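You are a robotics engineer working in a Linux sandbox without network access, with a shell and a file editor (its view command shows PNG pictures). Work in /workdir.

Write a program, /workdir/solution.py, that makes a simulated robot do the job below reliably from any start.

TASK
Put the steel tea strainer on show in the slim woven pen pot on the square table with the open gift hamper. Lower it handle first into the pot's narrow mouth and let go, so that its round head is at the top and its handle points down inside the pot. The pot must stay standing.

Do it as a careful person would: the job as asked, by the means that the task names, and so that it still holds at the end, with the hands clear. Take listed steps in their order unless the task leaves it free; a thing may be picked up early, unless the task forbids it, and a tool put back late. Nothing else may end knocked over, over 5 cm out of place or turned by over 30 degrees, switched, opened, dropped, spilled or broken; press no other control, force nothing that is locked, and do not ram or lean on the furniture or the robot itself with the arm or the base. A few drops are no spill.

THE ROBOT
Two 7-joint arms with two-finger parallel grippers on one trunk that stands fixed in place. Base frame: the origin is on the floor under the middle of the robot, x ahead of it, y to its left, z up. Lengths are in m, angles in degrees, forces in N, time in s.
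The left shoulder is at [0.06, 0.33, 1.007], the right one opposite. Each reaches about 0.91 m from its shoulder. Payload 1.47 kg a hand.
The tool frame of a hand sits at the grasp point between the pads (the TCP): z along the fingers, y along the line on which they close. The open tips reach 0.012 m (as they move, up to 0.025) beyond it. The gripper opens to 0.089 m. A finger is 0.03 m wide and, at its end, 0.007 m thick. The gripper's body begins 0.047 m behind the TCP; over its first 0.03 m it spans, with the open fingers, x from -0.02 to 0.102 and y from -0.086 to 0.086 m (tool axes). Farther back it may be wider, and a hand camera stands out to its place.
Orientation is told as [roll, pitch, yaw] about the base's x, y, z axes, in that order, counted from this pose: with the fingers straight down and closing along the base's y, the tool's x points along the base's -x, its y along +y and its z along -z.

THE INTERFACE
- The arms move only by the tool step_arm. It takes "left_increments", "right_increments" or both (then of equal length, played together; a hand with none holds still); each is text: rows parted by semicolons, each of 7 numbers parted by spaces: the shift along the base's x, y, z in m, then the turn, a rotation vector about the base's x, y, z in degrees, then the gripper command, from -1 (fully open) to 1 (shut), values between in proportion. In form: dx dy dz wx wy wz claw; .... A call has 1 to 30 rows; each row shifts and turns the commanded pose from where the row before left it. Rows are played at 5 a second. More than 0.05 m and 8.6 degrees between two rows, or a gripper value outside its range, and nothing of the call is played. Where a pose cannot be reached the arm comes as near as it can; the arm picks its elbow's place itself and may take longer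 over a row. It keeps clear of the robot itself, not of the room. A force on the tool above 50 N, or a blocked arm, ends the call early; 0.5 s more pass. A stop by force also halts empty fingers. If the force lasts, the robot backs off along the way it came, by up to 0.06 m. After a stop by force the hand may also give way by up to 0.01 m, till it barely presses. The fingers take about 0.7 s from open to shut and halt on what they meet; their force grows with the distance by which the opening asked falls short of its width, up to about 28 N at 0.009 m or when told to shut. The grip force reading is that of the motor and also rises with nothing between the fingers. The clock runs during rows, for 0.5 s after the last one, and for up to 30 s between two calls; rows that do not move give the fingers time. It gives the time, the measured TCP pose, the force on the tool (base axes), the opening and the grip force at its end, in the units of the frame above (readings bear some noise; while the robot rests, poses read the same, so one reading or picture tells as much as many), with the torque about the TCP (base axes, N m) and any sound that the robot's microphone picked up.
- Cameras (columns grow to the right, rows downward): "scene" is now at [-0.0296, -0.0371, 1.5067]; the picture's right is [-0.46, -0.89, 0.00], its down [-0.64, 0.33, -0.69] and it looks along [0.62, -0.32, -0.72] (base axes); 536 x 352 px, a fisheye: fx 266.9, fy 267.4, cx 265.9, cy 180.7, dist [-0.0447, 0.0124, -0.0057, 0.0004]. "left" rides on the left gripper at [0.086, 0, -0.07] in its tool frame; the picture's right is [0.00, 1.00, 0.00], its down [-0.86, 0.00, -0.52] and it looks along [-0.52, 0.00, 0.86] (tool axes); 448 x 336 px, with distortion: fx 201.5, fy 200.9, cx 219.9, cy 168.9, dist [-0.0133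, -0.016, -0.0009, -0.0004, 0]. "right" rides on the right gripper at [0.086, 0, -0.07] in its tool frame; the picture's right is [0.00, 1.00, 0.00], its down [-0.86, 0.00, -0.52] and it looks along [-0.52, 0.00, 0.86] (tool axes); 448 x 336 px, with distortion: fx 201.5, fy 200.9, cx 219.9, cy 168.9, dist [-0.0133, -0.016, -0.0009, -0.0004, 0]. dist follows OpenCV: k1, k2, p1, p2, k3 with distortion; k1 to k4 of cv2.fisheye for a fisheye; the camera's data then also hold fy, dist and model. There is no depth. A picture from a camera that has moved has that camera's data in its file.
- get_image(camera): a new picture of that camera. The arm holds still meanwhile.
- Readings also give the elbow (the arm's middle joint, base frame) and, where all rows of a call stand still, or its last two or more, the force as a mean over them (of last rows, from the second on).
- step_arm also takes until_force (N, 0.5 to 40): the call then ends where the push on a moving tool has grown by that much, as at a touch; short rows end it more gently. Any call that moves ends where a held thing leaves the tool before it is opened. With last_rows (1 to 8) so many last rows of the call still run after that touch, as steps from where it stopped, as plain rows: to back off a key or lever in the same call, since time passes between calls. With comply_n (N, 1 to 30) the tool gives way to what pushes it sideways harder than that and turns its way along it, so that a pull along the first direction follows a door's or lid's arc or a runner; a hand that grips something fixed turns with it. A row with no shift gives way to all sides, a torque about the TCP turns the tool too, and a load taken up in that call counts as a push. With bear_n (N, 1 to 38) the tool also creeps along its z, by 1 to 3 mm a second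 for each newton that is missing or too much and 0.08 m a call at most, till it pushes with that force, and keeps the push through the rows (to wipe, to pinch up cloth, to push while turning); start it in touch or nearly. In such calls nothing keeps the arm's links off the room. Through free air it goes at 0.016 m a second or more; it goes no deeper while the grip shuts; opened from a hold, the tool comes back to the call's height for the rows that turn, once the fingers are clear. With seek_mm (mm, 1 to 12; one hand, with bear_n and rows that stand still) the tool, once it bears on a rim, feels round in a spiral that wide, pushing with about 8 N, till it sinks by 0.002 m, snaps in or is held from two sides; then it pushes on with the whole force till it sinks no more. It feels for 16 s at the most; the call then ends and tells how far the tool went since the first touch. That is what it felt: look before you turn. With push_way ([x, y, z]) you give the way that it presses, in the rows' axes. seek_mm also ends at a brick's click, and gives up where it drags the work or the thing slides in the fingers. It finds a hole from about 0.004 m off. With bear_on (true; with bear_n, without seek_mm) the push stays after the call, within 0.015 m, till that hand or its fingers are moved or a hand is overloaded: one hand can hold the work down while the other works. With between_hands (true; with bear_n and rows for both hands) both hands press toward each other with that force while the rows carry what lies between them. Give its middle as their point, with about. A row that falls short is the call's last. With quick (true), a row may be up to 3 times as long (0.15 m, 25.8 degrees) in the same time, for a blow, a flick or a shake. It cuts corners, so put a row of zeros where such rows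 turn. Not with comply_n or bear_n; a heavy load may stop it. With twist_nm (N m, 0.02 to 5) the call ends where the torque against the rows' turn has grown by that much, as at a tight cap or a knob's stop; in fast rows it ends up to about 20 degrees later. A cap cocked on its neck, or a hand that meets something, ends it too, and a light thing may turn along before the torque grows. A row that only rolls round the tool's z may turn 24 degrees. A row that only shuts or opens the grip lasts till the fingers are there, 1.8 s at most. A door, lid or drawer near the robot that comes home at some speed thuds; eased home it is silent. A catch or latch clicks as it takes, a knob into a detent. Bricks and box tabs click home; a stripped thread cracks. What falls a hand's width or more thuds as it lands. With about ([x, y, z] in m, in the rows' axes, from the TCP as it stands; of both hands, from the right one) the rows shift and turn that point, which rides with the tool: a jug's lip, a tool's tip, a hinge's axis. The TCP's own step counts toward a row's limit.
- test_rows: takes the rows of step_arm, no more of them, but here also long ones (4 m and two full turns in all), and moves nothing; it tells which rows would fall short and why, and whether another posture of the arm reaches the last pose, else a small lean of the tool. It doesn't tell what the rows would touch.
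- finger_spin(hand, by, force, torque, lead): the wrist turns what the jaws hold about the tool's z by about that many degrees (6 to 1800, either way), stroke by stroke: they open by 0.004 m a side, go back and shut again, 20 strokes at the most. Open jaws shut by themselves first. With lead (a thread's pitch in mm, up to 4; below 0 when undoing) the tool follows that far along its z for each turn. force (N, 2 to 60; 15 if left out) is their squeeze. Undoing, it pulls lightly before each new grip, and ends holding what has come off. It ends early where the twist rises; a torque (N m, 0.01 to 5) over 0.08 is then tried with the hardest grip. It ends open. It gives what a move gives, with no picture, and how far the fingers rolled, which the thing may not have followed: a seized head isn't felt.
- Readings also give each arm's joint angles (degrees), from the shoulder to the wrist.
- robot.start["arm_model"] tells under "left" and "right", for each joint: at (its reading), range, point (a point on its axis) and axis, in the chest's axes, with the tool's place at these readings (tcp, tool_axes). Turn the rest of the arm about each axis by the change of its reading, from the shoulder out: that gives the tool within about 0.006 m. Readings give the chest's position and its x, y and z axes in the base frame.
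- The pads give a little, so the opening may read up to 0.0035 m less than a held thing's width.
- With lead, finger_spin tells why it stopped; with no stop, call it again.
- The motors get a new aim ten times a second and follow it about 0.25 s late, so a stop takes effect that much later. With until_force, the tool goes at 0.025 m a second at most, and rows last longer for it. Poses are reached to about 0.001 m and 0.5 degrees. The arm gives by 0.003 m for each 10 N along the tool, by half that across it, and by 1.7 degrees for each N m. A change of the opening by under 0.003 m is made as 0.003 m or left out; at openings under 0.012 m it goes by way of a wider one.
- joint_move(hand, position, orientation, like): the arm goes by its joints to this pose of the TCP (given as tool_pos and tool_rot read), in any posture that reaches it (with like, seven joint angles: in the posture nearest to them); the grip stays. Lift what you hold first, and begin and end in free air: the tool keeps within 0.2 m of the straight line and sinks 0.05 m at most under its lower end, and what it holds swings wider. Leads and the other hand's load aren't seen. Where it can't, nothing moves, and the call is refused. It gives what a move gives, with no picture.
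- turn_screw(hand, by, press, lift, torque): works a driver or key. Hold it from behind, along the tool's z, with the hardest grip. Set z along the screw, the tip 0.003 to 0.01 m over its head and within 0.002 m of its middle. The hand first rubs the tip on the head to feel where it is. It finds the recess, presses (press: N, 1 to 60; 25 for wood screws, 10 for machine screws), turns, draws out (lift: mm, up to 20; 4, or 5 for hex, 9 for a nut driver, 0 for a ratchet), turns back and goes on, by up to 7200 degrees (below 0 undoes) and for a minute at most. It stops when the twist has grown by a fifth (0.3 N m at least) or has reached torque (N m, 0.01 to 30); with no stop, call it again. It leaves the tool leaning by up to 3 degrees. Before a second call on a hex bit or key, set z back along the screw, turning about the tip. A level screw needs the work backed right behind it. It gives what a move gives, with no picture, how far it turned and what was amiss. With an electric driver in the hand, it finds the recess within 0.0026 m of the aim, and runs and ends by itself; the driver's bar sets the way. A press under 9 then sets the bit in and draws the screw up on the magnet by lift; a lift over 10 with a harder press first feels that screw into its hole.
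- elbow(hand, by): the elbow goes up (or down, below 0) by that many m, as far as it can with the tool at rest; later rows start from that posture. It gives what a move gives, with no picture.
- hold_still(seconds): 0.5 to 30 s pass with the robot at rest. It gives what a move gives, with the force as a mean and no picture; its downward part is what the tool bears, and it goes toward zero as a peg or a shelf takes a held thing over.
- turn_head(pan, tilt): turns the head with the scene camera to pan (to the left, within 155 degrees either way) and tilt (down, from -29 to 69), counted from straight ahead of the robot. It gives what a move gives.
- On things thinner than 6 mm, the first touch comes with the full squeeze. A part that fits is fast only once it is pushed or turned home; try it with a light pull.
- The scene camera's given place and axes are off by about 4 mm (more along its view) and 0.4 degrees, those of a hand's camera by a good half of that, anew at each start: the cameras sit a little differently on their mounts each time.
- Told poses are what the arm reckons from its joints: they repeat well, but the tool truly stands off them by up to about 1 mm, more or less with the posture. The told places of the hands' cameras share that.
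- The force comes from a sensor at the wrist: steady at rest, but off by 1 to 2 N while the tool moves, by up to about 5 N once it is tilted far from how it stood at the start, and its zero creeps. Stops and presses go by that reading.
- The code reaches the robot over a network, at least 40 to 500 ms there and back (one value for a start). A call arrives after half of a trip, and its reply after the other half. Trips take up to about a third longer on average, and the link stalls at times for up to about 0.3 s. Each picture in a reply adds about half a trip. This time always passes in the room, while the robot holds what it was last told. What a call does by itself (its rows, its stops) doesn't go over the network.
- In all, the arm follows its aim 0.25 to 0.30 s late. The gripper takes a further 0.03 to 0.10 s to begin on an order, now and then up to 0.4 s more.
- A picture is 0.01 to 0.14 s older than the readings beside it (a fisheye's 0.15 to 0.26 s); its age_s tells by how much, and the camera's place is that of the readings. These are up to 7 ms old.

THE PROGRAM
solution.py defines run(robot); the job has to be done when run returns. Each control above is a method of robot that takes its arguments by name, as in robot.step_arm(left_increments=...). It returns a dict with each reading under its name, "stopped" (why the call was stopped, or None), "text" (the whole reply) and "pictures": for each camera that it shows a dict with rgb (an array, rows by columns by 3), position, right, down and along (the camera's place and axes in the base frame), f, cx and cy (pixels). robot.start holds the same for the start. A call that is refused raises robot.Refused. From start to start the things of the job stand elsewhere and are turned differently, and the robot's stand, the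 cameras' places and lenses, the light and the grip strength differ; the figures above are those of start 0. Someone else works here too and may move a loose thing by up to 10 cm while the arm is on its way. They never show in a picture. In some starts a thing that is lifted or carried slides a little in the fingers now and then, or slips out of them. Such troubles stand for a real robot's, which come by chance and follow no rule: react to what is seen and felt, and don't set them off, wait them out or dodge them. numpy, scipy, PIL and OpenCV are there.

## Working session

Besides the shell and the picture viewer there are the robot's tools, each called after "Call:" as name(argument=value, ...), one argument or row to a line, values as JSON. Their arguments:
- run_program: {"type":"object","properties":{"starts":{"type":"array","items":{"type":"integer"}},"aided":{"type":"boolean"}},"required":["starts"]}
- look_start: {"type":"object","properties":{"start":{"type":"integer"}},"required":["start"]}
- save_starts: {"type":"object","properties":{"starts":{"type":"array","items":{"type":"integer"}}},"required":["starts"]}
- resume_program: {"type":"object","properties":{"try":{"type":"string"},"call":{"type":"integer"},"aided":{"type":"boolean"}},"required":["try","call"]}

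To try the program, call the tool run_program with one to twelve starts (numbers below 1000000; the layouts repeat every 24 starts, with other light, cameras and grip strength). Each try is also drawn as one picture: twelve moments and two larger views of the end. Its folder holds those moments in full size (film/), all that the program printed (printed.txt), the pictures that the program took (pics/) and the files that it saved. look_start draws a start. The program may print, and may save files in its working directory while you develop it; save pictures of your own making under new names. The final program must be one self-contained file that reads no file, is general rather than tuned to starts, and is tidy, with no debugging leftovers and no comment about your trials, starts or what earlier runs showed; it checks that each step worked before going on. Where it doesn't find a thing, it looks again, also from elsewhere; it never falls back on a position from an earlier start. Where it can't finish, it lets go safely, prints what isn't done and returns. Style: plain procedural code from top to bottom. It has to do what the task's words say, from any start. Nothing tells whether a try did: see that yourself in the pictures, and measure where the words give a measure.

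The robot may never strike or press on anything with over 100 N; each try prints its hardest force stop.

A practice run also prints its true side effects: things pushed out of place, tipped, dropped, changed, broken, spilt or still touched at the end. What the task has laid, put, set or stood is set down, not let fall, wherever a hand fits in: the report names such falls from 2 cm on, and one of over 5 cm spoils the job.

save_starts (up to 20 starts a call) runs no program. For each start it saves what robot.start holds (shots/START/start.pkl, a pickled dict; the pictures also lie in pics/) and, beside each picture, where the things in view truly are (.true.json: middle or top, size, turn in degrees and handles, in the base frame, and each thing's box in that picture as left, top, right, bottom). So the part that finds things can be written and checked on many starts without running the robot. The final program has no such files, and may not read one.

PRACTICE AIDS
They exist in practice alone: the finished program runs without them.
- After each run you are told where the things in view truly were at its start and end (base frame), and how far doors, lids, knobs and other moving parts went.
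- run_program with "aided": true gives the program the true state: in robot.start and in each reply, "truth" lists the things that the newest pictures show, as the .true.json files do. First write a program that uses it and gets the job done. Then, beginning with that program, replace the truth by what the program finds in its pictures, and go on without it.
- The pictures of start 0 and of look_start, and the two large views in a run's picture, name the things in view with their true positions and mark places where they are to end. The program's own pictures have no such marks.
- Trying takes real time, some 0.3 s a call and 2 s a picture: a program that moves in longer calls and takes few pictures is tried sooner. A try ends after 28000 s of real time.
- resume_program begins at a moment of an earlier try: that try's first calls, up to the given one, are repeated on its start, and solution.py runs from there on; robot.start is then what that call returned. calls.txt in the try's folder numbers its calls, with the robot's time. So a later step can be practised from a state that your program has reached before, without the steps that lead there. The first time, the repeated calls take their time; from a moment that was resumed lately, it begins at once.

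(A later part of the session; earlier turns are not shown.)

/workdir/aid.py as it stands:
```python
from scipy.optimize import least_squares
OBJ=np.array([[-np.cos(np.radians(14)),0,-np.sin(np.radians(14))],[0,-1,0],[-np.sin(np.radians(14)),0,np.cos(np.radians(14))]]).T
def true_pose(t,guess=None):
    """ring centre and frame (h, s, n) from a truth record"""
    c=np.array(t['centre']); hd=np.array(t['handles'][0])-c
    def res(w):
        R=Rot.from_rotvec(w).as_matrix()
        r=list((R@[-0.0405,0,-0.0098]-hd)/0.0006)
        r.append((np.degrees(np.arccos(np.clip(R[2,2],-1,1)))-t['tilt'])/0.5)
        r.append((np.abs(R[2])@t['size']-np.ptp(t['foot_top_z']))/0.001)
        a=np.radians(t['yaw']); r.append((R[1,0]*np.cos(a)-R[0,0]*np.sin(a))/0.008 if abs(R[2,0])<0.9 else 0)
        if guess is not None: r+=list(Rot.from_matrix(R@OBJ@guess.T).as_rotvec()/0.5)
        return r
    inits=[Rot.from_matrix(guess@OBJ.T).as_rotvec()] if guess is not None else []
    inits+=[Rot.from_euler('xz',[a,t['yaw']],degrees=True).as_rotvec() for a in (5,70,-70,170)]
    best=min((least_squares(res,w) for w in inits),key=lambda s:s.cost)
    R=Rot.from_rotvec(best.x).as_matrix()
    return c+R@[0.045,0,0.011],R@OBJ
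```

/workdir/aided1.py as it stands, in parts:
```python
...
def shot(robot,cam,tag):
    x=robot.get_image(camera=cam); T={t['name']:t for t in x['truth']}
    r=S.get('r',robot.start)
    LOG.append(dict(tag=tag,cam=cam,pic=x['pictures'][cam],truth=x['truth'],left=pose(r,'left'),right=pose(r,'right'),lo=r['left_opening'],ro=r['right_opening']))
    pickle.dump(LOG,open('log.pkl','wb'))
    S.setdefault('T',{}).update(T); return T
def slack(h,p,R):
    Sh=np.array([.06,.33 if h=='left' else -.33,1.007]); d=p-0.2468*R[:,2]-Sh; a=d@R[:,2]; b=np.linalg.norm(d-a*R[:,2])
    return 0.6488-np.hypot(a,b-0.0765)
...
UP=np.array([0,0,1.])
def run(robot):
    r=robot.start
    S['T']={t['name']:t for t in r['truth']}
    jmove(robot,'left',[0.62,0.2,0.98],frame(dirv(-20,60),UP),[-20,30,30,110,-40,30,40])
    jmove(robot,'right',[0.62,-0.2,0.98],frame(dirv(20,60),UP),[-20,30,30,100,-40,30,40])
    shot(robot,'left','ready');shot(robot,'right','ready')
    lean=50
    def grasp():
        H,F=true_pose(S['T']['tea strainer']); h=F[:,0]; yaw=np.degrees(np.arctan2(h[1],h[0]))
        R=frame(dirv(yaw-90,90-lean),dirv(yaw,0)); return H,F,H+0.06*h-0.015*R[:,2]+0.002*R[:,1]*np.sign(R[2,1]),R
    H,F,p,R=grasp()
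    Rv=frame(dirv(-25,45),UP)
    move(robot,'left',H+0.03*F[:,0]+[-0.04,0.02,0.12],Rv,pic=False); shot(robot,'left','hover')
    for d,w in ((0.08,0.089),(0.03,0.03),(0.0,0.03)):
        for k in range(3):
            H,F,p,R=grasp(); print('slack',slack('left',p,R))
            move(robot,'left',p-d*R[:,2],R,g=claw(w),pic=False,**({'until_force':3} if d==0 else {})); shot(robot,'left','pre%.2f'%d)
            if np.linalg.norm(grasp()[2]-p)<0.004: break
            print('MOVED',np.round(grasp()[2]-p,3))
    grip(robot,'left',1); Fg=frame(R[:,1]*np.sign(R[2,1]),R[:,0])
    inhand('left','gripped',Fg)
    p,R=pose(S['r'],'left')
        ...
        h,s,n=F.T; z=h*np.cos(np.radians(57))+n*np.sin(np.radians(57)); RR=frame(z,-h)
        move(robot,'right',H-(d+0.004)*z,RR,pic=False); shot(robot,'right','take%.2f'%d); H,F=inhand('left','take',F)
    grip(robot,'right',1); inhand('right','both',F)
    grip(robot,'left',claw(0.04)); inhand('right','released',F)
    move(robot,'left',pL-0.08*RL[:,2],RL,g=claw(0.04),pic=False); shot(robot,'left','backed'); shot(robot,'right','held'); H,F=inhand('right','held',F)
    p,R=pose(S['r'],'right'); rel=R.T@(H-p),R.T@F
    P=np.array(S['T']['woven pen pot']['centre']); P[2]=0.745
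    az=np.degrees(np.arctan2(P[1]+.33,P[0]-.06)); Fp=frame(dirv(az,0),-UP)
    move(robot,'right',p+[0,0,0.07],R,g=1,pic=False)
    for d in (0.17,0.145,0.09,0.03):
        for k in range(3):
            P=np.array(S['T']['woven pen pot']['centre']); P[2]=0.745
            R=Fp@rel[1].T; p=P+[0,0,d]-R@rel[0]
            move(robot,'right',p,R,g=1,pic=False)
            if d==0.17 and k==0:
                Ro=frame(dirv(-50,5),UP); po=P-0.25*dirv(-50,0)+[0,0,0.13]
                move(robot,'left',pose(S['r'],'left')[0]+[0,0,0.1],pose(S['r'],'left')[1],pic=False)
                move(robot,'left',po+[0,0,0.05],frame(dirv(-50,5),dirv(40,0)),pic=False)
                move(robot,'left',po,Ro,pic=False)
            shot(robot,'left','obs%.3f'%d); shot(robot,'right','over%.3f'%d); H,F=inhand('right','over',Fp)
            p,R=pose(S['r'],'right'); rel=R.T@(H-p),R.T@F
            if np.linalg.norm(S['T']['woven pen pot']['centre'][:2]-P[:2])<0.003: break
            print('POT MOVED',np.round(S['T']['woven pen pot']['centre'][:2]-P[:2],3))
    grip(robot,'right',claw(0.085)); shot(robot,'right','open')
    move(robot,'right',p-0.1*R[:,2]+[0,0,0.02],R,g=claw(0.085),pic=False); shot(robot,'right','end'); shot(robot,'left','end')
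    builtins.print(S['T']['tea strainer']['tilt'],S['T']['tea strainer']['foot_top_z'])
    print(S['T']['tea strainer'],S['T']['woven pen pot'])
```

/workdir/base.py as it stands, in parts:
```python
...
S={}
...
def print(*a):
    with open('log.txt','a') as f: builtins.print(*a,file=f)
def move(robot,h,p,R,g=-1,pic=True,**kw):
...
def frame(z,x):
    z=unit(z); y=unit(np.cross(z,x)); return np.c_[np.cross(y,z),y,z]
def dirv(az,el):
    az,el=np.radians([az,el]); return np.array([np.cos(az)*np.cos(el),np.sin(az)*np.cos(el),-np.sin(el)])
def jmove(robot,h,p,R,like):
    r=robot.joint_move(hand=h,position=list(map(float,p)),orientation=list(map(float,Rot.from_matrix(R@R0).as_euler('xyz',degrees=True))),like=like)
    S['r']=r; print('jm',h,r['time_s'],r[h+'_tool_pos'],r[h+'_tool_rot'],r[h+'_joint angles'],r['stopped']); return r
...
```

```bash
cd /workdir; for d in runs/008*; do echo $d; grep -E "MOVED|no truth|jm right" $d/log.txt; grep INHAND $d/log.txt | awk '{$1="";print}' | sed -e 's/ n \[.*world//' | cut -c1-100 | grep -E "gripped|take|released|over" | sed -n '1p;3p;4p;$p' ; grep -oE "err [0-9.]+ [0-9.]+" $d/log.txt | sort -k2 -n | tail -1; done
```

```text
runs/008_start14
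jm right 7.2 [0.62, -0.2, 0.9802] [0.1, 29.9, -160.0] [-44.7, 4.5, 57.7, 124.0, 0.4, 23.9, -8.4] None
 gripped left [-0.0563 -0.0009 -0.0073] h [ 0.93 -0. 0.36] [ 0.652 -0.031 0.664]
 take left [-0.0558 -0.0005 -0.0064] h [0.94 0. 0.34] [ 0.652 -0.032 0.85 ]
 released right [ 0.0009 -0.0004 0.0044] h [-0.84 0.01 0.54] [ 0.652 -0.031 0.85 ]
 over right [ 0.0004 -0.0012 0.0048] h [-0.83 0.03 0.55] [ 0.706 -0.243 0.775]
err 0.0016 0.3
runs/008_start2
jm right 7.2 [0.62, -0.2002, 0.9799] [0.2, 29.9, -159.9] [-44.3, 4.6, 57.3, 123.9, 0.1, 24.0, -8.3] None
MOVED [ 0.023 -0.022  0.   ]
 gripped left [-0.0546 0.0006 -0.0074] h [ 0.94 -0.01 0.34] [0.785 0.005 0.665]
 take left [-0.0541 -0.0011 -0.0087] h [0.94 0. 0.35] [0.784 0.008 0.85 ]
 released right [-0.0005 -0.0009 0.0037] h [-0.83 0.02 0.55] [0.784 0.008 0.85 ]
 over right [-0.0007 0.0015 0.0046] h [-0.84 -0.01 0.55] [ 0.824 -0.174 0.774]
err 0.0017 0.2
runs/008_start21
jm right 7.8 [0.6202, -0.2006, 0.9796] [-0.2, 29.9, -159.9] [-42.5, 4.5, 55.3, 123.9, 1.5, 24.0, -9.5] None
 gripped left [-0.0522 -0.0005 -0.0062] h [ 0.93 -0. 0.36] [0.564 0.298 0.664]
 take left [-0.0515 0.0001 -0.0063] h [ 0.93 -0.01 0.36] [0.565 0.3 0.85 ]
 released right [0.0003 0.0003 0.0046] h [-0.84 0. 0.54] [0.565 0.3 0.85 ]
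 over right [-0.0016 -0.0002 0.0018] h [-0.83 -0. 0.56] [0.603 0.075 0.773]
err 0.0029 0.3
runs/008_start23
jm right 7.3 [0.62, -0.1998, 0.9796] [0.0, 29.9, -160.0] [-42.0, 4.3, 54.9, 123.9, 1.2, 23.9, -9.1] None
MOVED [ 0.027 -0.013  0.   ]
 gripped left [-0.0571 -0.0023 -0.0059] h [0.96 0.03 0.29] [0.801 0.07 0.662]
 take left [-0.057 0.0003 -0.007 ] h [ 0.95 -0.01 0.32] [0.803 0.071 0.851]
 released right [-0.002 0.0004 0.0045] h [-0.84 -0. 0.55] [0.803 0.071 0.85 ]
 over right [-0.0023 -0.0016 0.0042] h [-0.83 0.03 0.56] [ 0.865 -0.112 0.774]
err 0.0019 0.2
runs/008_start8
jm right 7.4 [0.6199, -0.1997, 0.98] [-0.1, 29.9, -160.0] [-43.8, 4.4, 56.7, 123.9, 1.1, 24.1, -9.0] None
 gripped left [-0.0561 0.0001 -0.0056] h [ 0.94 -0.01 0.35] [ 0.764 -0.045 0.665]
 take left [-0.0564 -0.0011 -0.0041] h [0.94 0. 0.33] [ 0.764 -0.045 0.85 ]
 released right [0.0007 0.0013 0.0031] h [-0.83 -0.03 0.55] [ 0.763 -0.044 0.85 ]
 over right [ 0.0012 -0.0015 0.004 ] h [-0.84 0.01 0.54] [ 0.849 -0.218 0.775]
err 0.0020 0.4
runs/008_start9
jm right 7.1 [0.6195, -0.1995, 0.9803] [0.3, 30.0, -159.9] [-45.5, 4.5, 58.5, 124.1, -0.2, 23.8, -8.0] None
 gripped left [-0.0549 0.0003 -0.0035] h [ 0.95 -0.01 0.33] [0.797 0.181 0.664]
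 take left [-0.0527 -0.001 -0.0018] h [0.94 0. 0.33] [0.768 0.154 0.845]
 released right [0.0015 0. 0.0044] h [-0.84 0.01 0.54] [0.768 0.156 0.845]
 over right [0.0005 0.0008 0.0035] h [-0.84 -0.01 0.55] [ 0.868 -0.011 0.776]
err 0.0028 0.2
```

```bash
cd /workdir; python3 - <<'E'
t=open('aided1.py').read()
a=t.index("    jmove(robot,'left'"); b=t.index("    lean=50")
t=t[:a]+'''    jmove(robot,'left',[0.62,0.2,1.0],frame(dirv(-20,50),UP),[-40,30,50,100,-40,30,40])
    jmove(robot,'right',[0.62,-0.2,1.0],frame(dirv(20,50),UP),[-40,30,50,100,-40,30,40])
    for k,(dx,dy) in enumerate([(0,0),(0.0,0.06),(0.06,0.03)]):
        if k:
            move(robot,'left',[0.62+dx,0.2+dy,1.0],frame(dirv(-20,50),UP),pic=False)
            move(robot,'right',[0.62+dx,-0.2-dy,1.0],frame(dirv(20,50),UP),pic=False)
        shot(robot,'left','survey%d'%k);shot(robot,'right','survey%d'%k)
    P=np.array(S['T']['woven pen pot']['centre']); P[2]=0.745
    az=np.degrees(np.arctan2(P[1]+.33,P[0]-.06))
    for k,(b,l) in enumerate([(0.07,0.03),(0.07,-0.03),(0.12,0.0)]):
        move(robot,'right',P-b*dirv(az,0)+l*dirv(az+90,0)+[0,0,0.15],frame(dirv(az,40),UP),pic=False); shot(robot,'right','pot%d'%k)
    move(robot,'right',[0.58,-0.2,1.0],frame(dirv(20,50),UP),pic=False)
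'''+t[b:]
t=t.replace("""    move(robot,'left',H+0.03*F[:,0]+[-0.04,0.02,0.12],Rv,pic=False); shot(robot,'left','hover')
""","""    move(robot,'left',H+0.04*F[:,0]+[-0.06,0.0,0.14],Rv,pic=False); shot(robot,'left','hover0')
    move(robot,'left',H+0.04*F[:,0]+[-0.03,0.06,0.08],frame(dirv(-45,45),UP),pic=False); shot(robot,'left','hover1')
""")
t=t.replace("""    move(robot,'right',p+[0,0,0.07],R,g=1,pic=False)
""","""    move(robot,'right',p+[0,0,0.07],R,g=1,pic=False)
    Ro=frame(dirv(-35,0),dirv(55,0)); move(robot,'left',H-0.14*dirv(-35,0)+[0,0,0.0],Ro,pic=False); shot(robot,'left','insp0')
    R=Fp@rel[1].T; move(robot,'right',P-0.09*dirv(az,0)+[0,0,0.19]-R@rel[0],R,g=1,pic=False); shot(robot,'right','short'); shot(robot,'left','insp1')
""")
a=t.index("                Ro=frame(dirv(-50,5)"); b=t.index("            shot(robot,'left','obs%.3f'%d)")
t=t[:a]+'''                Ro=frame(dirv(-45,10),dirv(45,0)); po=P-0.17*dirv(-45,0)+[0,0,0.13]
                while slack('left',po,Ro)<0.02: po-=0.01*dirv(-45,0)
                move(robot,'left',po,Ro,pic=False)
'''+t[b:]
open('aided2.py','w').write(t)
E
cat base.py aid.py aided2.py > solution.py; cat > summ.sh <<'E'
for d in "$@"; do echo $d; grep -E "MOVED|no truth" $d/log.txt; grep INHAND $d/log.txt | awk '{$1="";print}' | sed -e 's/ n \[.*world//' | cut -c1-100 | grep -E "gripped|take|released|over" | sed -n '1p;3p;4p;$p' ; grep -oE "err [0-9.]+ [0-9.]+" $d/log.txt | sort -k2 -n | tail -1; done
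E
```

```text
(no output)
```

Call:
run_program(
  starts=[5,6,7,10,12,13,15,16,17,18,19,20],
  aided=true,
)

```text
start 5: the program ran to its end; ended at 103 s after 70 calls; force stops 0; side effects: none; picture: runs/009_start5/film.png
truly, at the start (base frame, m): tea strainer middle [0.723, 0.055, 0.65], turned -135.0 degrees; woven pen pot middle [0.769, -0.14, 0.683], turned -135.0 degrees; agarbatti stick middle [0.664, -0.068, 0.712], turned -135.0 degrees
truly, at the end (base frame, m): tea strainer middle [0.768, -0.14, 0.721], turned 176.0 degrees; woven pen pot middle [0.769, -0.14, 0.682], turned -135.0 degrees; agarbatti stick middle [0.664, -0.07, 0.712], turned -135.0 degrees; incense box middle [0.822, -0.221, 0.737], turned -143.0 degrees; incense holder middle [0.657, -0.077, 0.641], turned -135.0 degrees; snack jar middle [0.885, -0.094, 0.726], turned -146.0 degrees; oval woven mat middle [0.714, 0.017, 0.623], turned -135.0 degrees; snack jar middle [0.901, 0.033, 0.718], turned -162.0 degrees; spice jar middle [0.941, -0.047, 0.725], turned -154.0 degrees; snack jar middle [0.916, 0.11, 0.717], turned -170.0 degrees; incense box middle [0.97, 0.008, 0.756], turned -115.0 degrees; hamper insert middle [0.927, -0.003, 0.654], turned -102.0 degrees; hamper box middle [0.954, -0.009, 0.672], turned -102.0 degrees; snack jar middle [0.98, 0.075, 0.736], turned -178.0 degrees; hamper lid middle [1.043, -0.028, 0.763], turned -102.0 degrees; display table middle [0.865, -0.047, 0.31], turned -135.0 degrees
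75 [0.625, 0.816]

start 6: the program ran to its end; ended at 84 s after 70 calls; force stops 0; side effects: none; picture: runs/009_start6/film.png
truly, at the start (base frame, m): tea strainer middle [0.696, 0.06, 0.65], turned -135.0 degrees; woven pen pot middle [0.742, -0.135, 0.683], turned -135.0 degrees; agarbatti stick middle [0.636, -0.064, 0.712], turned -135.0 degrees; incense box middle [0.795, -0.216, 0.737], turned -143.0 degrees; oval woven mat middle [0.686, 0.024, 0.623], turned -135.0 degrees; incense holder middle [0.63, -0.07, 0.641], turned -135.0 degrees; snack jar middle [0.888, 0.114, 0.717], turned -170.0 degrees; snack jar middle [0.874, 0.038, 0.718], turned -162.0 degrees; snack jar middle [0.857, -0.089, 0.726], turned -146.0 degrees
truly, at the end (base frame, m): tea strainer middle [0.742, -0.135, 0.72], turned -154.0 degrees; woven pen pot middle [0.742, -0.135, 0.682], turned -135.0 degrees; agarbatti stick middle [0.637, -0.064, 0.712], turned -135.0 degrees; incense box middle [0.795, -0.216, 0.737], turned -143.0 degrees; incense holder middle [0.63, -0.07, 0.641], turned -135.0 degrees; snack jar middle [0.857, -0.089, 0.726], turned -146.0 degrees; oval woven mat middle [0.687, 0.023, 0.623], turned -135.0 degrees; snack jar middle [0.874, 0.038, 0.718], turned -162.0 degrees; spice jar middle [0.913, -0.042, 0.725], turned -154.0 degrees; snack jar middle [0.888, 0.114, 0.717], turned -170.0 degrees; incense box middle [0.942, 0.013, 0.756], turned -115.0 degrees; hamper insert middle [0.9, 0.002, 0.654], turned -102.0 degrees; hamper box middle [0.926, -0.004, 0.672], turned -102.0 degrees; snack jar middle [0.952, 0.08, 0.736], turned -178.0 degrees; hamper lid middle [1.015, -0.023, 0.763], turned -102.0 degrees; display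 table middle [0.837, -0.042, 0.31], turned -135.0 degrees
73 [0.625, 0.816]

start 7: the program ran to its end; ended at 84 s after 70 calls; force stops 0; side effects: none; picture: runs/009_start7/film.png
truly, at the start (base frame, m): tea strainer middle [0.69, 0.054, 0.65], turned -135.0 degrees; woven pen pot middle [0.736, -0.141, 0.683], turned -135.0 degrees; snack jar middle [0.882, 0.109, 0.717], turned -170.0 degrees; agarbatti stick middle [0.631, -0.069, 0.712], turned -135.0 degrees; oval woven mat middle [0.68, 0.019, 0.623], turned -135.0 degrees; snack jar middle [0.868, 0.032, 0.718], turned -162.0 degrees; snack jar middle [0.947, 0.075, 0.736], turned -178.0 degrees
truly, at the end (base frame, m): tea strainer middle [0.738, -0.14, 0.72], turned -169.0 degrees; woven pen pot middle [0.736, -0.141, 0.682], turned -135.0 degrees; agarbatti stick middle [0.631, -0.07, 0.712], turned -135.0 degrees; incense box middle [0.789, -0.222, 0.737], turned -143.0 degrees; incense holder middle [0.624, -0.076, 0.641], turned -135.0 degrees; snack jar middle [0.852, -0.094, 0.726], turned -146.0 degrees; oval woven mat middle [0.681, 0.018, 0.623], turned -135.0 degrees; snack jar middle [0.868, 0.032, 0.718], turned -162.0 degrees; spice jar middle [0.907, -0.048, 0.725], turned -154.0 degrees; snack jar middle [0.882, 0.109, 0.717], turned -170.0 degrees; incense box middle [0.937, 0.007, 0.756], turned -115.0 degrees; hamper insert middle [0.894, -0.004, 0.654], turned -102.0 degrees; hamper box middle [0.921, -0.01, 0.672], turned -102.0 degrees; snack jar middle [0.947, 0.075, 0.736], turned -178.0 degrees; hamper lid middle [1.009, -0.029, 0.763], turned -102.0 degrees; display table middle [0.832, -0.048, 0.31], turned -135.0 degrees
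73 [0.625, 0.816]

start 10: the program ran to its end; ended at 70 s after 70 calls; force stops 0; side effects: none; picture: runs/009_start10/film.png
truly, at the start (base frame, m): tea strainer middle [0.636, 0.07, 0.65], turned -135.0 degrees; woven pen pot middle [0.67, -0.129, 0.683], turned -54.0 degrees; agarbatti stick middle [0.576, -0.053, 0.712], turned -135.0 degrees; incense box middle [0.735, -0.206, 0.737], turned -143.0 degrees; snack jar middle [0.828, 0.125, 0.717], turned -170.0 degrees; snack jar middle [0.814, 0.048, 0.718], turned -162.0 degrees; oval woven mat middle [0.626, 0.035, 0.623], turned -135.0 degrees; incense box middle [0.882, 0.024, 0.756], turned -115.0 degrees; snack jar middle [0.892, 0.091, 0.736], turned -178.0 degrees; incense holder middle [0.57, -0.059, 0.641], turned -135.0 degrees; snack jar middle [0.797, -0.078, 0.726], turned -146.0 degrees; spice jar middle [0.853, -0.032, 0.725], turned -154.0 degrees; hamper insert middle [0.84, 0.012, 0.654], turned -102.0 degrees
truly, at the end (base frame, m): tea strainer middle [0.588, 0.097, 0.649], turned -133.0 degrees; woven pen pot middle [0.67, -0.129, 0.683], turned -54.0 degrees; agarbatti stick middle [0.576, -0.052, 0.712], turned -136.0 degrees; incense holder middle [0.571, -0.06, 0.641], turned -136.0 degrees; oval woven mat middle [0.627, 0.034, 0.623], turned -135.0 degrees; snack jar middle [0.797, -0.078, 0.726], turned -146.0 degrees; incense box middle [0.735, -0.206, 0.737], turned -143.0 degrees; snack jar middle [0.814, 0.048, 0.718], turned -162.0 degrees; spice jar middle [0.853, -0.032, 0.725], turned -154.0 degrees; incense box middle [0.882, 0.024, 0.756], turned -115.0 degrees; snack jar middle [0.828, 0.125, 0.717], turned -170.0 degrees;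 hamper lid middle [0.955, -0.012, 0.763], turned -102.0 degrees; hamper insert middle [0.84, 0.012, 0.654], turned -102.0 degrees; snack jar middle [0.892, 0.091, 0.736], turned -178.0 degrees; hamper box middle [0.866, 0.007, 0.672], turned -102.0 degrees; display table middle [0.777, -0.032, 0.31], turned -135.0 degrees
3 [0.621, 0.677]

start 12: the program ran to its end; ended at 72 s after 70 calls; force stops 0; side effects: none; picture: runs/009_start12/film.png
truly, at the start (base frame, m): tea strainer middle [0.811, 0.175, 0.65], turned -135.0 degrees; woven pen pot middle [0.817, -0.054, 0.683], turned 33.0 degrees; agarbatti stick middle [0.752, 0.052, 0.712], turned -135.0 degrees
truly, at the end (base frame, m): tea strainer middle [0.818, -0.053, 0.72], turned -144.0 degrees; woven pen pot middle [0.817, -0.054, 0.682], turned 33.0 degrees; agarbatti stick middle [0.752, 0.051, 0.712], turned -136.0 degrees; incense box middle [0.91, -0.101, 0.737], turned -143.0 degrees; incense holder middle [0.745, 0.045, 0.641], turned -136.0 degrees; oval woven mat middle [0.802, 0.138, 0.623], turned -136.0 degrees; snack jar middle [0.972, 0.027, 0.726], turned -146.0 degrees; snack jar middle [0.989, 0.153, 0.718], turned -162.0 degrees; spice jar middle [1.028, 0.073, 0.725], turned -154.0 degrees; snack jar middle [1.003, 0.23, 0.717], turned -170.0 degrees; incense box middle [1.057, 0.128, 0.756], turned -115.0 degrees; hamper insert middle [1.015, 0.117, 0.654], turned -102.0 degrees; hamper box middle [1.042, 0.111, 0.672], turned -102.0 degrees; snack jar middle [1.068, 0.195, 0.736], turned -178.0 degrees; display table middle [0.952, 0.073, 0.31], turned -135.0 degrees; hamper lid middle [1.13, 0.092, 0.763], turned -102.0 degrees
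72 [0.625, 0.816]

start 13: the program ran to its end; ended at 74 s after 70 calls; force stops 0; side effects: none; picture: runs/009_start13/film.png
truly, at the start (base frame, m): tea strainer middle [0.767, 0.081, 0.65], turned -135.0 degrees; woven pen pot middle [0.813, -0.113, 0.683], turned -135.0 degrees; agarbatti stick middle [0.708, -0.042, 0.712], turned -135.0 degrees; oval woven mat middle [0.757, 0.046, 0.623], turned -135.0 degrees; incense holder middle [0.701, -0.048, 0.641], turned -135.0 degrees; snack jar middle [0.96, 0.136, 0.717], turned -170.0 degrees; snack jar middle [0.945, 0.06, 0.718], turned -162.0 degrees
truly, at the end (base frame, m): tea strainer middle [0.772, 0.1, 0.65], turned -163.0 degrees; woven pen pot middle [0.813, -0.113, 0.683], turned -135.0 degrees; agarbatti stick middle [0.708, -0.042, 0.712], turned -135.0 degrees; incense holder middle [0.701, -0.048, 0.641], turned -135.0 degrees; oval woven mat middle [0.757, 0.046, 0.623], turned -135.0 degrees; snack jar middle [0.929, -0.067, 0.726], turned -146.0 degrees; incense box middle [0.866, -0.194, 0.737], turned -143.0 degrees; snack jar middle [0.945, 0.06, 0.718], turned -162.0 degrees; spice jar middle [0.985, -0.02, 0.725], turned -154.0 degrees; snack jar middle [0.96, 0.136, 0.717], turned -170.0 degrees; incense box middle [1.014, 0.035, 0.756], turned -115.0 degrees; hamper insert middle [0.971, 0.023, 0.654], turned -102.0 degrees; snack jar middle [1.024, 0.102, 0.736], turned -178.0 degrees; hamper box middle [0.998, 0.018, 0.672], turned -102.0 degrees; hamper lid middle [1.086, -0.001, 0.763], turned -102.0 degrees; display table middle [0.909, -0.02, 0.31], turned -135.0 degrees
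3 [0.625, 0.675]

start 15: the program ran to its end; ended at 75 s after 70 calls; force stops 0; side effects: none; picture: runs/009_start15/film.png
truly, at the start (base frame, m): tea strainer middle [0.728, 0.191, 0.65], turned -135.0 degrees; woven pen pot middle [0.76, -0.039, 0.683], turned -156.0 degrees; agarbatti stick middle [0.669, 0.068, 0.712], turned -135.0 degrees
truly, at the end (base frame, m): tea strainer middle [0.761, -0.039, 0.72], turned 164.0 degrees; woven pen pot middle [0.76, -0.039, 0.682], turned -156.0 degrees; agarbatti stick middle [0.669, 0.068, 0.712], turned -135.0 degrees; incense box middle [0.827, -0.085, 0.737], turned -143.0 degrees; incense holder middle [0.663, 0.062, 0.641], turned -135.0 degrees; snack jar middle [0.89, 0.043, 0.726], turned -146.0 degrees; oval woven mat middle [0.718, 0.156, 0.623], turned -135.0 degrees; spice jar middle [0.946, 0.089, 0.725], turned -154.0 degrees; snack jar middle [0.906, 0.169, 0.718], turned -162.0 degrees; incense box middle [0.975, 0.144, 0.756], turned -115.0 degrees; snack jar middle [0.921, 0.246, 0.717], turned -170.0 degrees; hamper insert middle [0.932, 0.133, 0.654], turned -102.0 degrees; hamper box middle [0.959, 0.127, 0.672], turned -102.0 degrees; snack jar middle [0.985, 0.212, 0.736], turned -178.0 degrees; hamper lid middle [1.048, 0.108, 0.763], turned -102.0 degrees; display table middle [0.87, 0.089, 0.31], turned -135.0 degrees
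74 [0.625, 0.816]

start 16: the program ran to its end; ended at 79 s after 70 calls; force stops 0; side effects: none; picture: runs/009_start16/film.png
truly, at the start (base frame, m): tea strainer middle [0.767, 0.131, 0.65], turned -135.0 degrees; woven pen pot middle [0.786, -0.102, 0.683], turned -118.0 degrees; agarbatti stick middle [0.708, 0.008, 0.712], turned -135.0 degrees; incense box middle [0.866, -0.145, 0.737], turned -143.0 degrees
truly, at the end (base frame, m): tea strainer middle [0.772, 0.121, 0.65], turned -149.0 degrees; woven pen pot middle [0.786, -0.102, 0.683], turned -118.0 degrees; agarbatti stick middle [0.708, 0.008, 0.712], turned -135.0 degrees; incense holder middle [0.701, 0.002, 0.641], turned -135.0 degrees; oval woven mat middle [0.757, 0.096, 0.623], turned -135.0 degrees; incense box middle [0.866, -0.145, 0.737], turned -143.0 degrees; snack jar middle [0.929, -0.017, 0.726], turned -146.0 degrees; snack jar middle [0.945, 0.109, 0.718], turned -162.0 degrees; spice jar middle [0.985, 0.029, 0.725], turned -154.0 degrees; snack jar middle [0.96, 0.186, 0.717], turned -170.0 degrees; incense box middle [1.014, 0.084, 0.756], turned -115.0 degrees; hamper insert middle [0.971, 0.073, 0.654], turned -102.0 degrees; hamper box middle [0.998, 0.067, 0.672], turned -102.0 degrees; snack jar middle [1.024, 0.152, 0.736], turned -178.0 degrees; display table middle [0.909, 0.029, 0.31], turned -135.0 degrees; hamper lid middle [1.086, 0.049, 0.763], turned -102.0 degrees
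3 [0.625, 0.675]

start 17: the program ran to its end; ended at 87 s after 70 calls; force stops 0; side effects: none; picture: runs/009_start17/film.png
truly, at the start (base frame, m): tea strainer middle [0.786, 0.149, 0.65], turned -135.0 degrees; woven pen pot middle [0.832, -0.045, 0.683], turned -135.0 degrees
truly, at the end (base frame, m): tea strainer middle [0.786, 0.149, 0.65], turned -135.0 degrees; woven pen pot middle [0.832, -0.045, 0.683], turned -135.0 degrees; agarbatti stick middle [0.726, 0.026, 0.712], turned -135.0 degrees; incense holder middle [0.72, 0.02, 0.641], turned -135.0 degrees; oval woven mat middle [0.776, 0.114, 0.623], turned -135.0 degrees; snack jar middle [0.947, 0.001, 0.726], turned -146.0 degrees; incense box middle [0.885, -0.126, 0.737], turned -143.0 degrees; snack jar middle [0.964, 0.128, 0.718], turned -162.0 degrees; spice jar middle [1.003, 0.048, 0.725], turned -154.0 degrees; snack jar middle [0.978, 0.204, 0.717], turned -170.0 degrees; incense box middle [1.032, 0.103, 0.756], turned -115.0 degrees; hamper insert middle [0.99, 0.091, 0.654], turned -102.0 degrees; snack jar middle [1.042, 0.17, 0.736], turned -178.0 degrees; hamper box middle [1.016, 0.086, 0.672], turned -102.0 degrees; hamper lid middle [1.105, 0.067, 0.763], turned -102.0 degrees; display table middle [0.927, 0.048, 0.31], turned -135.0 degrees
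0 [0.626, 0.673]

start 18: the program ran to its end; ended at 88 s after 70 calls; force stops 0; side effects: none; picture: runs/009_start18/film.png
truly, at the start (base frame, m): tea strainer middle [0.67, 0.108, 0.65], turned -135.0 degrees; woven pen pot middle [0.716, -0.086, 0.683], turned -135.0 degrees; agarbatti stick middle [0.61, -0.015, 0.712], turned -135.0 degrees; oval woven mat middle [0.66, 0.073, 0.623], turned -135.0 degrees; incense holder middle [0.604, -0.021, 0.641], turned -135.0 degrees; incense box middle [0.769, -0.167, 0.737], turned -143.0 degrees
truly, at the end (base frame, m): tea strainer middle [0.714, -0.086, 0.721], turned -164.0 degrees; woven pen pot middle [0.716, -0.086, 0.682], turned -135.0 degrees; agarbatti stick middle [0.61, -0.016, 0.712], turned -136.0 degrees; incense box middle [0.769, -0.167, 0.737], turned -143.0 degrees; incense holder middle [0.604, -0.022, 0.641], turned -136.0 degrees; snack jar middle [0.831, -0.04, 0.726], turned -146.0 degrees; oval woven mat middle [0.661, 0.071, 0.623], turned -136.0 degrees; snack jar middle [0.848, 0.087, 0.718], turned -162.0 degrees; spice jar middle [0.887, 0.007, 0.725], turned -154.0 degrees; snack jar middle [0.862, 0.163, 0.717], turned -170.0 degrees; incense box middle [0.916, 0.062, 0.756], turned -115.0 degrees; hamper insert middle [0.874, 0.05, 0.654], turned -102.0 degrees; hamper box middle [0.9, 0.045, 0.672], turned -102.0 degrees; snack jar middle [0.926, 0.129, 0.736], turned -178.0 degrees; hamper lid middle [0.989, 0.026, 0.763], turned -102.0 degrees; display table middle [0.811, 0.007, 0.31], turned -135.0 degrees
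76 [0.625, 0.816]

start 19: the program ran to its end; ended at 82 s after 72 calls; force stops 0; side effects: none; picture: runs/009_start19/film.png
truly, at the start (base frame, m): tea strainer middle [0.631, 0.218, 0.65], turned -135.0 degrees; woven pen pot middle [0.662, -0.003, 0.683], turned -142.0 degrees; agarbatti stick middle [0.571, 0.095, 0.712], turned -135.0 degrees; incense box middle [0.73, -0.058, 0.737], turned -143.0 degrees
truly, at the end (base frame, m): tea strainer middle [0.663, -0.002, 0.72], turned -141.0 degrees; woven pen pot middle [0.662, -0.003, 0.682], turned -142.0 degrees; agarbatti stick middle [0.572, 0.094, 0.712], turned -135.0 degrees; incense box middle [0.73, -0.058, 0.737], turned -143.0 degrees; incense holder middle [0.565, 0.088, 0.641], turned -135.0 degrees; snack jar middle [0.792, 0.07, 0.726], turned -146.0 degrees; oval woven mat middle [0.622, 0.182, 0.623], turned -135.0 degrees; snack jar middle [0.809, 0.196, 0.718], turned -162.0 degrees; spice jar middle [0.848, 0.116, 0.725], turned -154.0 degrees; snack jar middle [0.823, 0.273, 0.717], turned -170.0 degrees; incense box middle [0.877, 0.171, 0.756], turned -115.0 degrees; hamper insert middle [0.835, 0.16, 0.654], turned -102.0 degrees; hamper box middle [0.861, 0.154, 0.672], turned -102.0 degrees; snack jar middle [0.887, 0.239, 0.736], turned -178.0 degrees; display table middle [0.772, 0.116, 0.31], turned -135.0 degrees; hamper lid middle [0.95, 0.135, 0.763], turned -102.0 degrees
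73 [0.625, 0.816]

start 20: the program ran to its end; ended at 89 s after 70 calls; force stops 0; side effects: none; picture: runs/009_start20/film.png
truly, at the start (base frame, m): tea strainer middle [0.695, 0.083, 0.65], turned -135.0 degrees; woven pen pot middle [0.702, -0.143, 0.683], turned -55.0 degrees; agarbatti stick middle [0.636, -0.04, 0.712], turned -135.0 degrees; incense box middle [0.794, -0.193, 0.737], turned -143.0 degrees; incense holder middle [0.629, -0.047, 0.641], turned -135.0 degrees
truly, at the end (base frame, m): tea strainer middle [0.703, -0.143, 0.72], turned -151.0 degrees; woven pen pot middle [0.702, -0.143, 0.682], turned -55.0 degrees; agarbatti stick middle [0.636, -0.041, 0.712], turned -135.0 degrees; incense box middle [0.794, -0.193, 0.737], turned -143.0 degrees; incense holder middle [0.63, -0.047, 0.641], turned -135.0 degrees; oval woven mat middle [0.686, 0.047, 0.623], turned -135.0 degrees; snack jar middle [0.857, -0.065, 0.726], turned -146.0 degrees; snack jar middle [0.873, 0.061, 0.718], turned -162.0 degrees; spice jar middle [0.912, -0.019, 0.725], turned -154.0 degrees; snack jar middle [0.887, 0.138, 0.717], turned -170.0 degrees; incense box middle [0.941, 0.036, 0.756], turned -115.0 degrees; hamper insert middle [0.899, 0.025, 0.654], turned -102.0 degrees; hamper box middle [0.926, 0.019, 0.672], turned -102.0 degrees; snack jar middle [0.952, 0.104, 0.736], turned -178.0 degrees; display table middle [0.836, -0.019, 0.31], turned -135.0 degrees; hamper lid middle [1.014, 0.0, 0.763], turned -102.0 degrees
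73 [0.625, 0.816]
```

```bash
cd /workdir; bash summ.sh runs/009*
```

```text
runs/009_start10
 gripped left [-0.0558 0. -0.0055] h [ 0.94 -0.01 0.34] [0.596 0.05 0.665]
 take left [-0.0505 -0.0008 -0.003 ] h [ 0.94 -0. 0.33] [0.597 0.044 0.837]
 released right [-0.0531 0.0065 0.0968] h [ 0.01 -0.16 0.99] [0.571 0.013 0.799]
 over right [-0.012 -0.2611 0.3041] h [ 0.96 -0.17 0.23] [0.557 0.065 0.661]
err 0.3983 79.2
runs/009_start12
 gripped left [-0.0565 0.0008 -0.0063] h [ 0.94 -0.01 0.34] [0.771 0.155 0.665]
 take left [-0.0549 -0.0012 -0.0072] h [ 0.94 -0. 0.35] [0.762 0.149 0.848]
 released right [ 0.0017 -0. 0.0062] h [-0.85 0. 0.53] [0.764 0.149 0.848]
 over right [0.0006 0.001 0.0046] h [-0.84 -0. 0.54] [ 0.817 -0.055 0.775]
err 0.0018 0.2
runs/009_start13
 gripped left [-0.0578 0.0035 0.0152] h [ 0.95 -0.01 0.32] [0.732 0.052 0.661]
 take left [-0.0582 0.0003 0.0152] h [0.95 0. 0.32] [0.726 0.049 0.792]
 released right [-0.1495 0.0248 0.0323] h [-0.6 0.2 0.77] [0.73 0.081 0.662]
 over right [-0.3879 -0.1213 0.2324] h [ 0.53 -0.3 0.8 ] [0.729 0.087 0.661]
err 0.4686 75.9
runs/009_start15
 gripped left [-0.0574 -0. -0.003 ] h [0.96 0. 0.29] [0.689 0.168 0.663]
 take left [-0.0586 0.0003 -0.0033] h [0.95 0. 0.3 ] [0.69 0.169 0.851]
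 released right [ 0.0002 -0.0004 0.0052] h [-0.84 -0.01 0.54] [0.689 0.17 0.85 ]
 over right [-0.0045 -0.0008 -0.0021] h [-0.8 0.02 0.6 ] [ 0.759 -0.04 0.776]
err 0.0029 0.4
runs/009_start16
 gripped left [-0.059 0.009 0.0157] h [ 0.94 -0.03 0.34] [0.733 0.098 0.661]
 take left [-0.0547 -0.092 0.1021] h [0.95 0. 0.32] [0.733 0.098 0.661]
 released right [-0.102 -0.0117 0.0766] h [-0.55 0.11 0.83] [0.733 0.098 0.661]
 over right [-0.2348 -0.194 0.3183] h [ 0.67 -0.16 0.72] [0.733 0.098 0.661]
err 0.4020 77.4
runs/009_start17
 gripped left [-0.0572 0.0093 0.0375] h [ 0.97 -0.18 0.16] [0.754 0.117 0.661]
 take left [-0.0534 -0.0919 0.1214] h [ 0.98 -0.16 0.15] [0.754 0.117 0.661]
 released right [-0.1156 0.0009 0.0847] h [-0.5 -0. 0.86] [0.754 0.117 0.661]
 over right [-0.1921 -0.1811 0.3551] h [ 0.64 -0.41 0.65] [0.754 0.117 0.661]
err 0.4441 79.4
runs/009_start18
 gripped left [-0.0558 0.0001 -0.0102] h [ 0.94 -0.01 0.35] [0.627 0.09 0.665]
 take left [-0.0521 -0.0007 -0.0104] h [0.93 0. 0.38] [0.628 0.098 0.844]
 released right [-0.0001 -0.0009 0.0106] h [-0.84 0. 0.54] [0.629 0.096 0.844]
 over right [-0.0001 -0.0011 0.0109] h [-0.84 0.02 0.54] [ 0.716 -0.085 0.774]
err 0.0045 0.9
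runs/009_start19
MOVED [ 0.029 -0.005  0.   ]
 gripped left [-0.0552 -0.0022 -0.0024] h [0.95 0.03 0.3 ] [0.621 0.193 0.662]
 take left [-0.0555 0.0004 -0.0045] h [ 0.94 -0.01 0.33] [0.621 0.196 0.85 ]
 released right [ 0.0004 -0.0009 0.0049] h [-0.84 0. 0.55] [0.621 0.196 0.849]
 over right [-0.0006 -0.0008 0.0041] h [-0.83 0.01 0.56] [ 0.66 -0.003 0.774]
err 0.0029 0.3
runs/009_start20
 gripped left [-0.0572 0.0001 -0.0056] h [ 0.94 -0.01 0.34] [0.655 0.064 0.664]
 take left [-0.0565 -0.0003 -0.006 ] h [ 0.94 -0.01 0.35] [0.653 0.068 0.849]
 released right [-0.0003 -0.0009 0.0038] h [-0.83 -0. 0.55] [0.652 0.069 0.848]
 over right [ 0.0001 -0.0008 0.0042] h [-0.83 0. 0.56] [ 0.703 -0.144 0.774]
err 0.0024 0.3
runs/009_start5
 gripped left [-0.0575 -0.0015 -0.006 ] h [ 0.94 -0. 0.35] [0.679 0.038 0.665]
 take left [-0.0548 -0.0035 -0.0066] h [0.93 0.01 0.37] [0.677 0.038 0.847]
 released right [ 0.0001 -0.0006 0.0051] h [-0.85 -0. 0.53] [0.678 0.041 0.846]
 over right [-0.0012 -0.0017 0.0037] h [-0.84 0.01 0.54] [ 0.767 -0.138 0.774]
err 0.0039 0.3
runs/009_start6
 gripped left [-0.0557 -0.0011 -0.0098] h [ 0.93 -0. 0.36] [0.653 0.043 0.664]
 take left [-0.0563 -0.0012 -0.01 ] h [0.93 0. 0.36] [0.652 0.034 0.844]
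 released right [-0.0002 0.0018 0.0047] h [-0.84 -0.01 0.55] [0.654 0.032 0.843]
 over right [-0.0007 0.0003 0.0045] h [-0.85 0.01 0.52] [ 0.742 -0.135 0.774]
err 0.0822 22.6
runs/009_start7
 gripped left [-0.0575 -0.0018 -0.0037] h [0.95 0.03 0.3 ] [0.649 0.034 0.662]
 take left [-0.0569 -0.0008 -0.0051] h [0.94 0.01 0.33] [0.648 0.027 0.844]
 released right [-0.0005 0.0004 0.0043] h [-0.84 -0.01 0.54] [0.648 0.027 0.843]
 over right [0.0003 0.0012 0.004 ] h [-0.85 -0.01 0.53] [ 0.737 -0.142 0.775]
err 0.0819 22.6
```

```bash
cd /workdir; cat > show.py <<'E'
import sys,re
for l in list(open(sys.argv[1]+'/log.txt'))[int(sys.argv[2]):int(sys.argv[3])]:
    if l.startswith('slack'): continue
    l=re.sub(r'stopped in row (\d+) \((\w+) hand\): (.{30}).*? err',r'STOP\1 \3 err',l); l=re.sub(r' n \[.*world','',l); l=l.replace(', ',' ')
    print(l.strip()[:210])
E
for s in 10 13; do echo == $s; python3 show.py runs/009_start$s 10 36; done; for s in 16 17; do echo == $s; python3 show.py runs/009_start$s 15 20; done; echo; grep -E "err 0.0[1-9]" runs/009_start6/log.txt;  grep INHAND runs/009_start15/log.txt | tail -7 | cut -c1-80
```

```text
== 10
left 26.7 [0.572 0.0657 0.791] [0.0 45.0 155.2] [-17.1 35.2 41.5 120.2 -139.6 18.1 120.7] None err 0.0005 0.2 0.0888 [0.3 0.1 -0.1]
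left 28.5 [0.6019 0.1263 0.7314] [0.1 45.0 135.0] [-32.5 57.6 45.8 105.3 -161.9 0.8 103.7] None err 0.0007 0.1 0.0888 [0.4 -0.1 0.0]
left 32.1 [0.5938 0.13 0.7095] [50.2 0.0 -135.1] [-57.5 89.5 62.5 115.1 -138.8 19.4 134.9] None err 0.0009 0.4 0.0888 [0.3 0.0 -0.1]
left 33.5 [0.6217 0.1029 0.6769] [49.7 0.1 -134.7] [-50.1 95.6 62.5 105.4 -139.2 20.1 133.4] None err 0.0002 0.3 0.0296 [0.3 0.4 -0.1]
left 36.1 [0.638 0.087 0.6596] [50.2 0.0 -134.7] [-45.8 99.4 62.9 99.0 -139.3 19.1 132.1] STOP3 the force on the tool changed  err 0.0020 0.2 0.0296 [0.5 -0.1 0.3]
grip left 37.5 0.0027 24.4 [0.6 -0.4 2.3] None
INHAND gripped left [-0.0558  0.     -0.0055] h [ 0.94 -0.01  0.34] [0.596 0.05  0.665]
left 38.8 [0.6375 0.0869 0.7195] [50.2 0.0 -134.7] [-47.9 92.0 66.0 106.0 -132.6 21.8 131.7] None err 0.0014 0.3 0.0032 [0.3 0.0 -0.3]
INHAND lifted left [-0.0562 -0.0021 -0.0049] h [0.95 0.03 0.32] [0.594 0.051 0.721]
left 40.3 [0.6376 0.0867 0.7893] [50.2 0.0 -134.7] [-49.6 82.5 70.1 111.5 -122.8 22.9 130.8] None err 0.0003 0.0 0.0032 [0.3 -0.1 -0.4]
INHAND up left [-0.0562 -0.0021 -0.0052] h [0.95 0.03 0.32] [0.594 0.051 0.791]
left 43.2 [0.6014 0.069 0.7937] [39.4 -57.5 -94.7] [-63.8 117.7 75.6 118.7 -136.1 27.2 174.7] None err 0.0185 26.7 0.0032 [0.6 0.2 -0.2]
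INHAND present left [-0.0509 -0.0013 -0.0019] h [0.95 0.01 0.32] [0.597 0.042 0.837]
right 45.8 [0.4733 -0.0695 0.8793] [0.0 80.0 -135.1] [-81.0 110.9 67.8 146.5 -175.2 28.0 56.5] None err 0.0010 0.1 0.0888 [-0.2 0.2 0.0]
INHAND see left [-0.0504 -0.0006 -0.0031] h [ 0.94 -0.    0.33] [0.597 0.044 0.837]
right 47.0 [0.4907 -0.0512 0.8741] [-9.0 79.2 -146.8] [-77.4 117.6 68.0 144.2 -175.7 34.0 54.1] None err 0.0751 11.8 0.0888 [0.0 -0.2 0.1]
INHAND take left [-0.051  -0.0015 -0.002 ] h [0.95 0.01 0.32] [0.597 0.042 0.837]
right 48.0 [0.5058 -0.04 0.8711] [-13.1 78.0 -151.8] [-72.6 117.7 70.7 141.4 -175.0 36.3 56.4] None err 0.1236 12.2 0.0888 [-0.3 0.0 -0.1]
INHAND take left [-0.0505 -0.0008 -0.003 ] h [ 0.94 -0.    0.33] [0.597 0.044 0.837]
grip right 50.0 0.0 21.9 [-0.4 0.1 0.2] None
INHAND both right [-0.0086 -0.0009  0.1274] h [-0.84 -0.02  0.55] [0.597 0.042 0.837]
grip left 51.4 0.04 0.0 [0.5 0.3 -0.4] None
INHAND released right [-0.0531  0.0065  0.0968] h [ 0.01 -0.16  0.99] [0.571 0.013 0.799]
== 13
left 26.6 [0.7031 0.0766 0.7904] [0.2 45.1 155.1] [-4.3 48.5 22.6 91.5 -119.3 2.5 97.8] None err 0.0010 0.2 0.0889 [0.1 -0.1 0.7]
left 28.4 [0.733 0.1368 0.7314] [-0.3 44.8 134.6] [-3.7 68.4 9.7 62.7 -124.6 -27.6 86.6] None err 0.0004 0.3 0.0889 [0.3 -0.2 0.2]
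left 32.2 [0.7248 0.1409 0.7098] [49.8 0.1 -134.8] [-13.1 69.0 18.1 80.1 -91.6 -22.4 132.1] None err 0.0012 0.3 0.0889 [0.1 0.1 0.3]
left 33.8 [0.7531 0.113 0.677] [50.1 -0.2 -134.9] [0.3 81.9 3.5 52.4 -101.2 -30.4 158.6] None err 0.0008 0.2 0.0297 [0.1 0.2 0.1]
left 35.5 [0.7618 0.103 0.6645] [50.3 0.0 -134.8] [8.1 93.1 -18.3 31.3 -92.7 -38.8 175.1] None err 0.0114 0.4 0.0297 [-0.2 0.0 -0.1]
grip left 36.9 0.0038 24.8 [0.8 -0.1 3.0] None
INHAND gripped left [-0.0578  0.0035  0.0152] h [ 0.95 -0.01  0.32] [0.732 0.052 0.661]
left 38.4 [0.762 0.1036 0.7247] [50.3 0.0 -134.8] [11.4 77.8 -18.6 52.8 -86.6 -40.2 165.8] None err 0.0031 0.4 0.0032 [0.3 0.1 -0.1]
INHAND lifted left [-0.0586  0.0009  0.016 ] h [0.95 0.   0.32] [0.73  0.053 0.715]
left 40.0 [0.7616 0.1035 0.7938] [50.3 0.0 -134.8] [13.6 68.8 -21.6 57.4 -91.4 -42.7 172.8] None err 0.0010 0.0 0.0032 [0.3 0.2 -0.2]
INHAND up left [-0.0589  0.0005  0.0157] h [0.95 0.   0.32] [0.729 0.053 0.784]
left 41.1 [0.7567 0.1011 0.7942] [51.3 -6.6 -131.5] [12.6 68.3 -19.9 59.5 -89.2 -43.7 175.9] None err 0.0544 82.0 0.0032 [0.4 0.2 0.0]
INHAND present left [-0.058  -0.0002  0.0157] h [0.95 0.01 0.32] [0.727 0.049 0.791]
right 43.5 [0.6095 -0.0675 0.8797] [-0.8 80.0 -136.0] [-24.8 55.8 41.0 129.1 -34.9 -56.6 -25.1] None err 0.0004 0.3 0.0889 [0.1 -0.3 0.3]
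INHAND see left [-0.0583 -0.001   0.0153] h [0.95 0.01 0.33] [0.726 0.049 0.792]
right 46.1 [0.6509 0.0215 0.7815] [-139.7 56.3 60.9] [27.3 117.3 45.6 31.7 -25.7 -81.4 -6.3] None err 0.0393 13.5 0.0889 [0.3 -0.5 0.6]
INHAND take left [-0.0584 -0.0004  0.0152] h [0.95 0.01 0.32] [0.726 0.049 0.792]
right 47.3 [0.6518 0.0216 0.7812] [-139.9 56.3 60.7] [31.2 118.8 38.9 24.8 -18.1 -79.4 -2.5] None err 0.0762 13.4 0.0889 [0.0 -0.2 -0.1]
INHAND take left [-0.0582  0.0003  0.0152] h [0.95 0.   0.32] [0.726 0.049 0.792]
grip right 49.0 0.0 22.7 [-0.5 -0.2 0.3] None
INHAND both right [-0.0247  0.003   0.0762] h [-0.73 -0.    0.69] [0.726 0.049 0.792]
grip left 50.2 0.0399 0.0 [0.3 0.1 0.3] None
INHAND released right [-0.1495  0.0248  0.0323] h [-0.6   0.2   0.77] [0.73  0.081 0.662]
== 16
left 35.8 [0.7526 0.1635 0.6771] [50.0 0.2 -135.1] [0.9 81.3 -8.0 54.7 -90.4 -38.8 153.8] None err 0.0006 0.2 0.0295 [-0.3 -0.7 -0.1]
left 37.8 [0.7626 0.1528 0.6648] [50.0 0.1 -135.2] [3.0 94.8 -18.5 27.8 -95.5 -42.7 175.3] None err 0.0111 0.1 0.0295 [0.0 -0.4 -0.2]
grip left 39.3 0.0 23.0 [0.1 -0.6 0.1] None
INHAND gripped left [-0.059   0.009   0.0157] h [ 0.94 -0.03  0.34] [0.733 0.098 0.661]
== 17
left 40.0 [0.7695 0.1825 0.6784] [50.5 0.1 -134.1] [2.7 94.9 -30.2 27.5 -84.3 -47.5 175.4] None err 0.0028 0.8 0.0299 [-0.4 0.2 0.2]
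left 41.5 [0.7691 0.1824 0.6777] [50.5 0.0 -134.1] [2.8 94.8 -30.1 27.8 -84.3 -47.6 175.2] None err 0.0323 0.8 0.0299 [-0.3 0.0 -0.2]
grip left 43.6 0.0 18.7 [-0.2 0.1 -0.2] None
INHAND gripped left [-0.0572  0.0093  0.0375] h [ 0.97 -0.18  0.16] [0.754 0.117 0.661]

left 47.9 [0.6592, 0.0575, 0.7936] [37.5, -57.4, -90.3] [-53.4, 117.6, 81.9, 107.2, -133.7, 27.2, 175.4] None err 0.0153 23.4 0.0031 [-0.2, -0.2, -0.2]
left 60.2 [0.657, 0.0605, 0.795] [36.6, -58.3, -89.6] [-54.2, 117.5, 81.5, 107.6, -132.6, 26.6, 175.2] None err 0.0822 22.6 0.04 [0.0, -0.3, 0.1]
left 64.9 [0.5878, 0.0929, 0.825] [75.8, -26.2, -120.0] [-71.1, 117.6, 72.5, 126.6, -175.7, 27.6, 172.2] None err 0.0561 29.6 0.0889 [0.1, 0.0, 0.0]
  INHAND both right [-0.0005 -0.002   0.0055] h [-0.84  0.01  0.54] n [0.53 0.2 
  INHAND released right [ 0.0002 -0.0004  0.0052] h [-0.84 -0.01  0.54] n [ 0.54
  INHAND held right [-0.0002 -0.0008  0.0048] h [-0.84  0.    0.55] n [ 0.55 -0.
  INHAND over right [-0.0059 -0.0002 -0.0021] h [-0.8  0.   0.6] n [ 0.57 -0.29 
  INHAND over right [-0.0053 -0.     -0.0023] h [-0.8   0.01  0.61] n [ 0.53 -0.
  INHAND over right [-0.0049 -0.0006 -0.0012] h [-0.8   0.01  0.59] n [ 0.52 -0.
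  INHAND over right [-0.0045 -0.0008 -0.0021] h [-0.8   0.02  0.6 ] n [ 0.45 -0.
```

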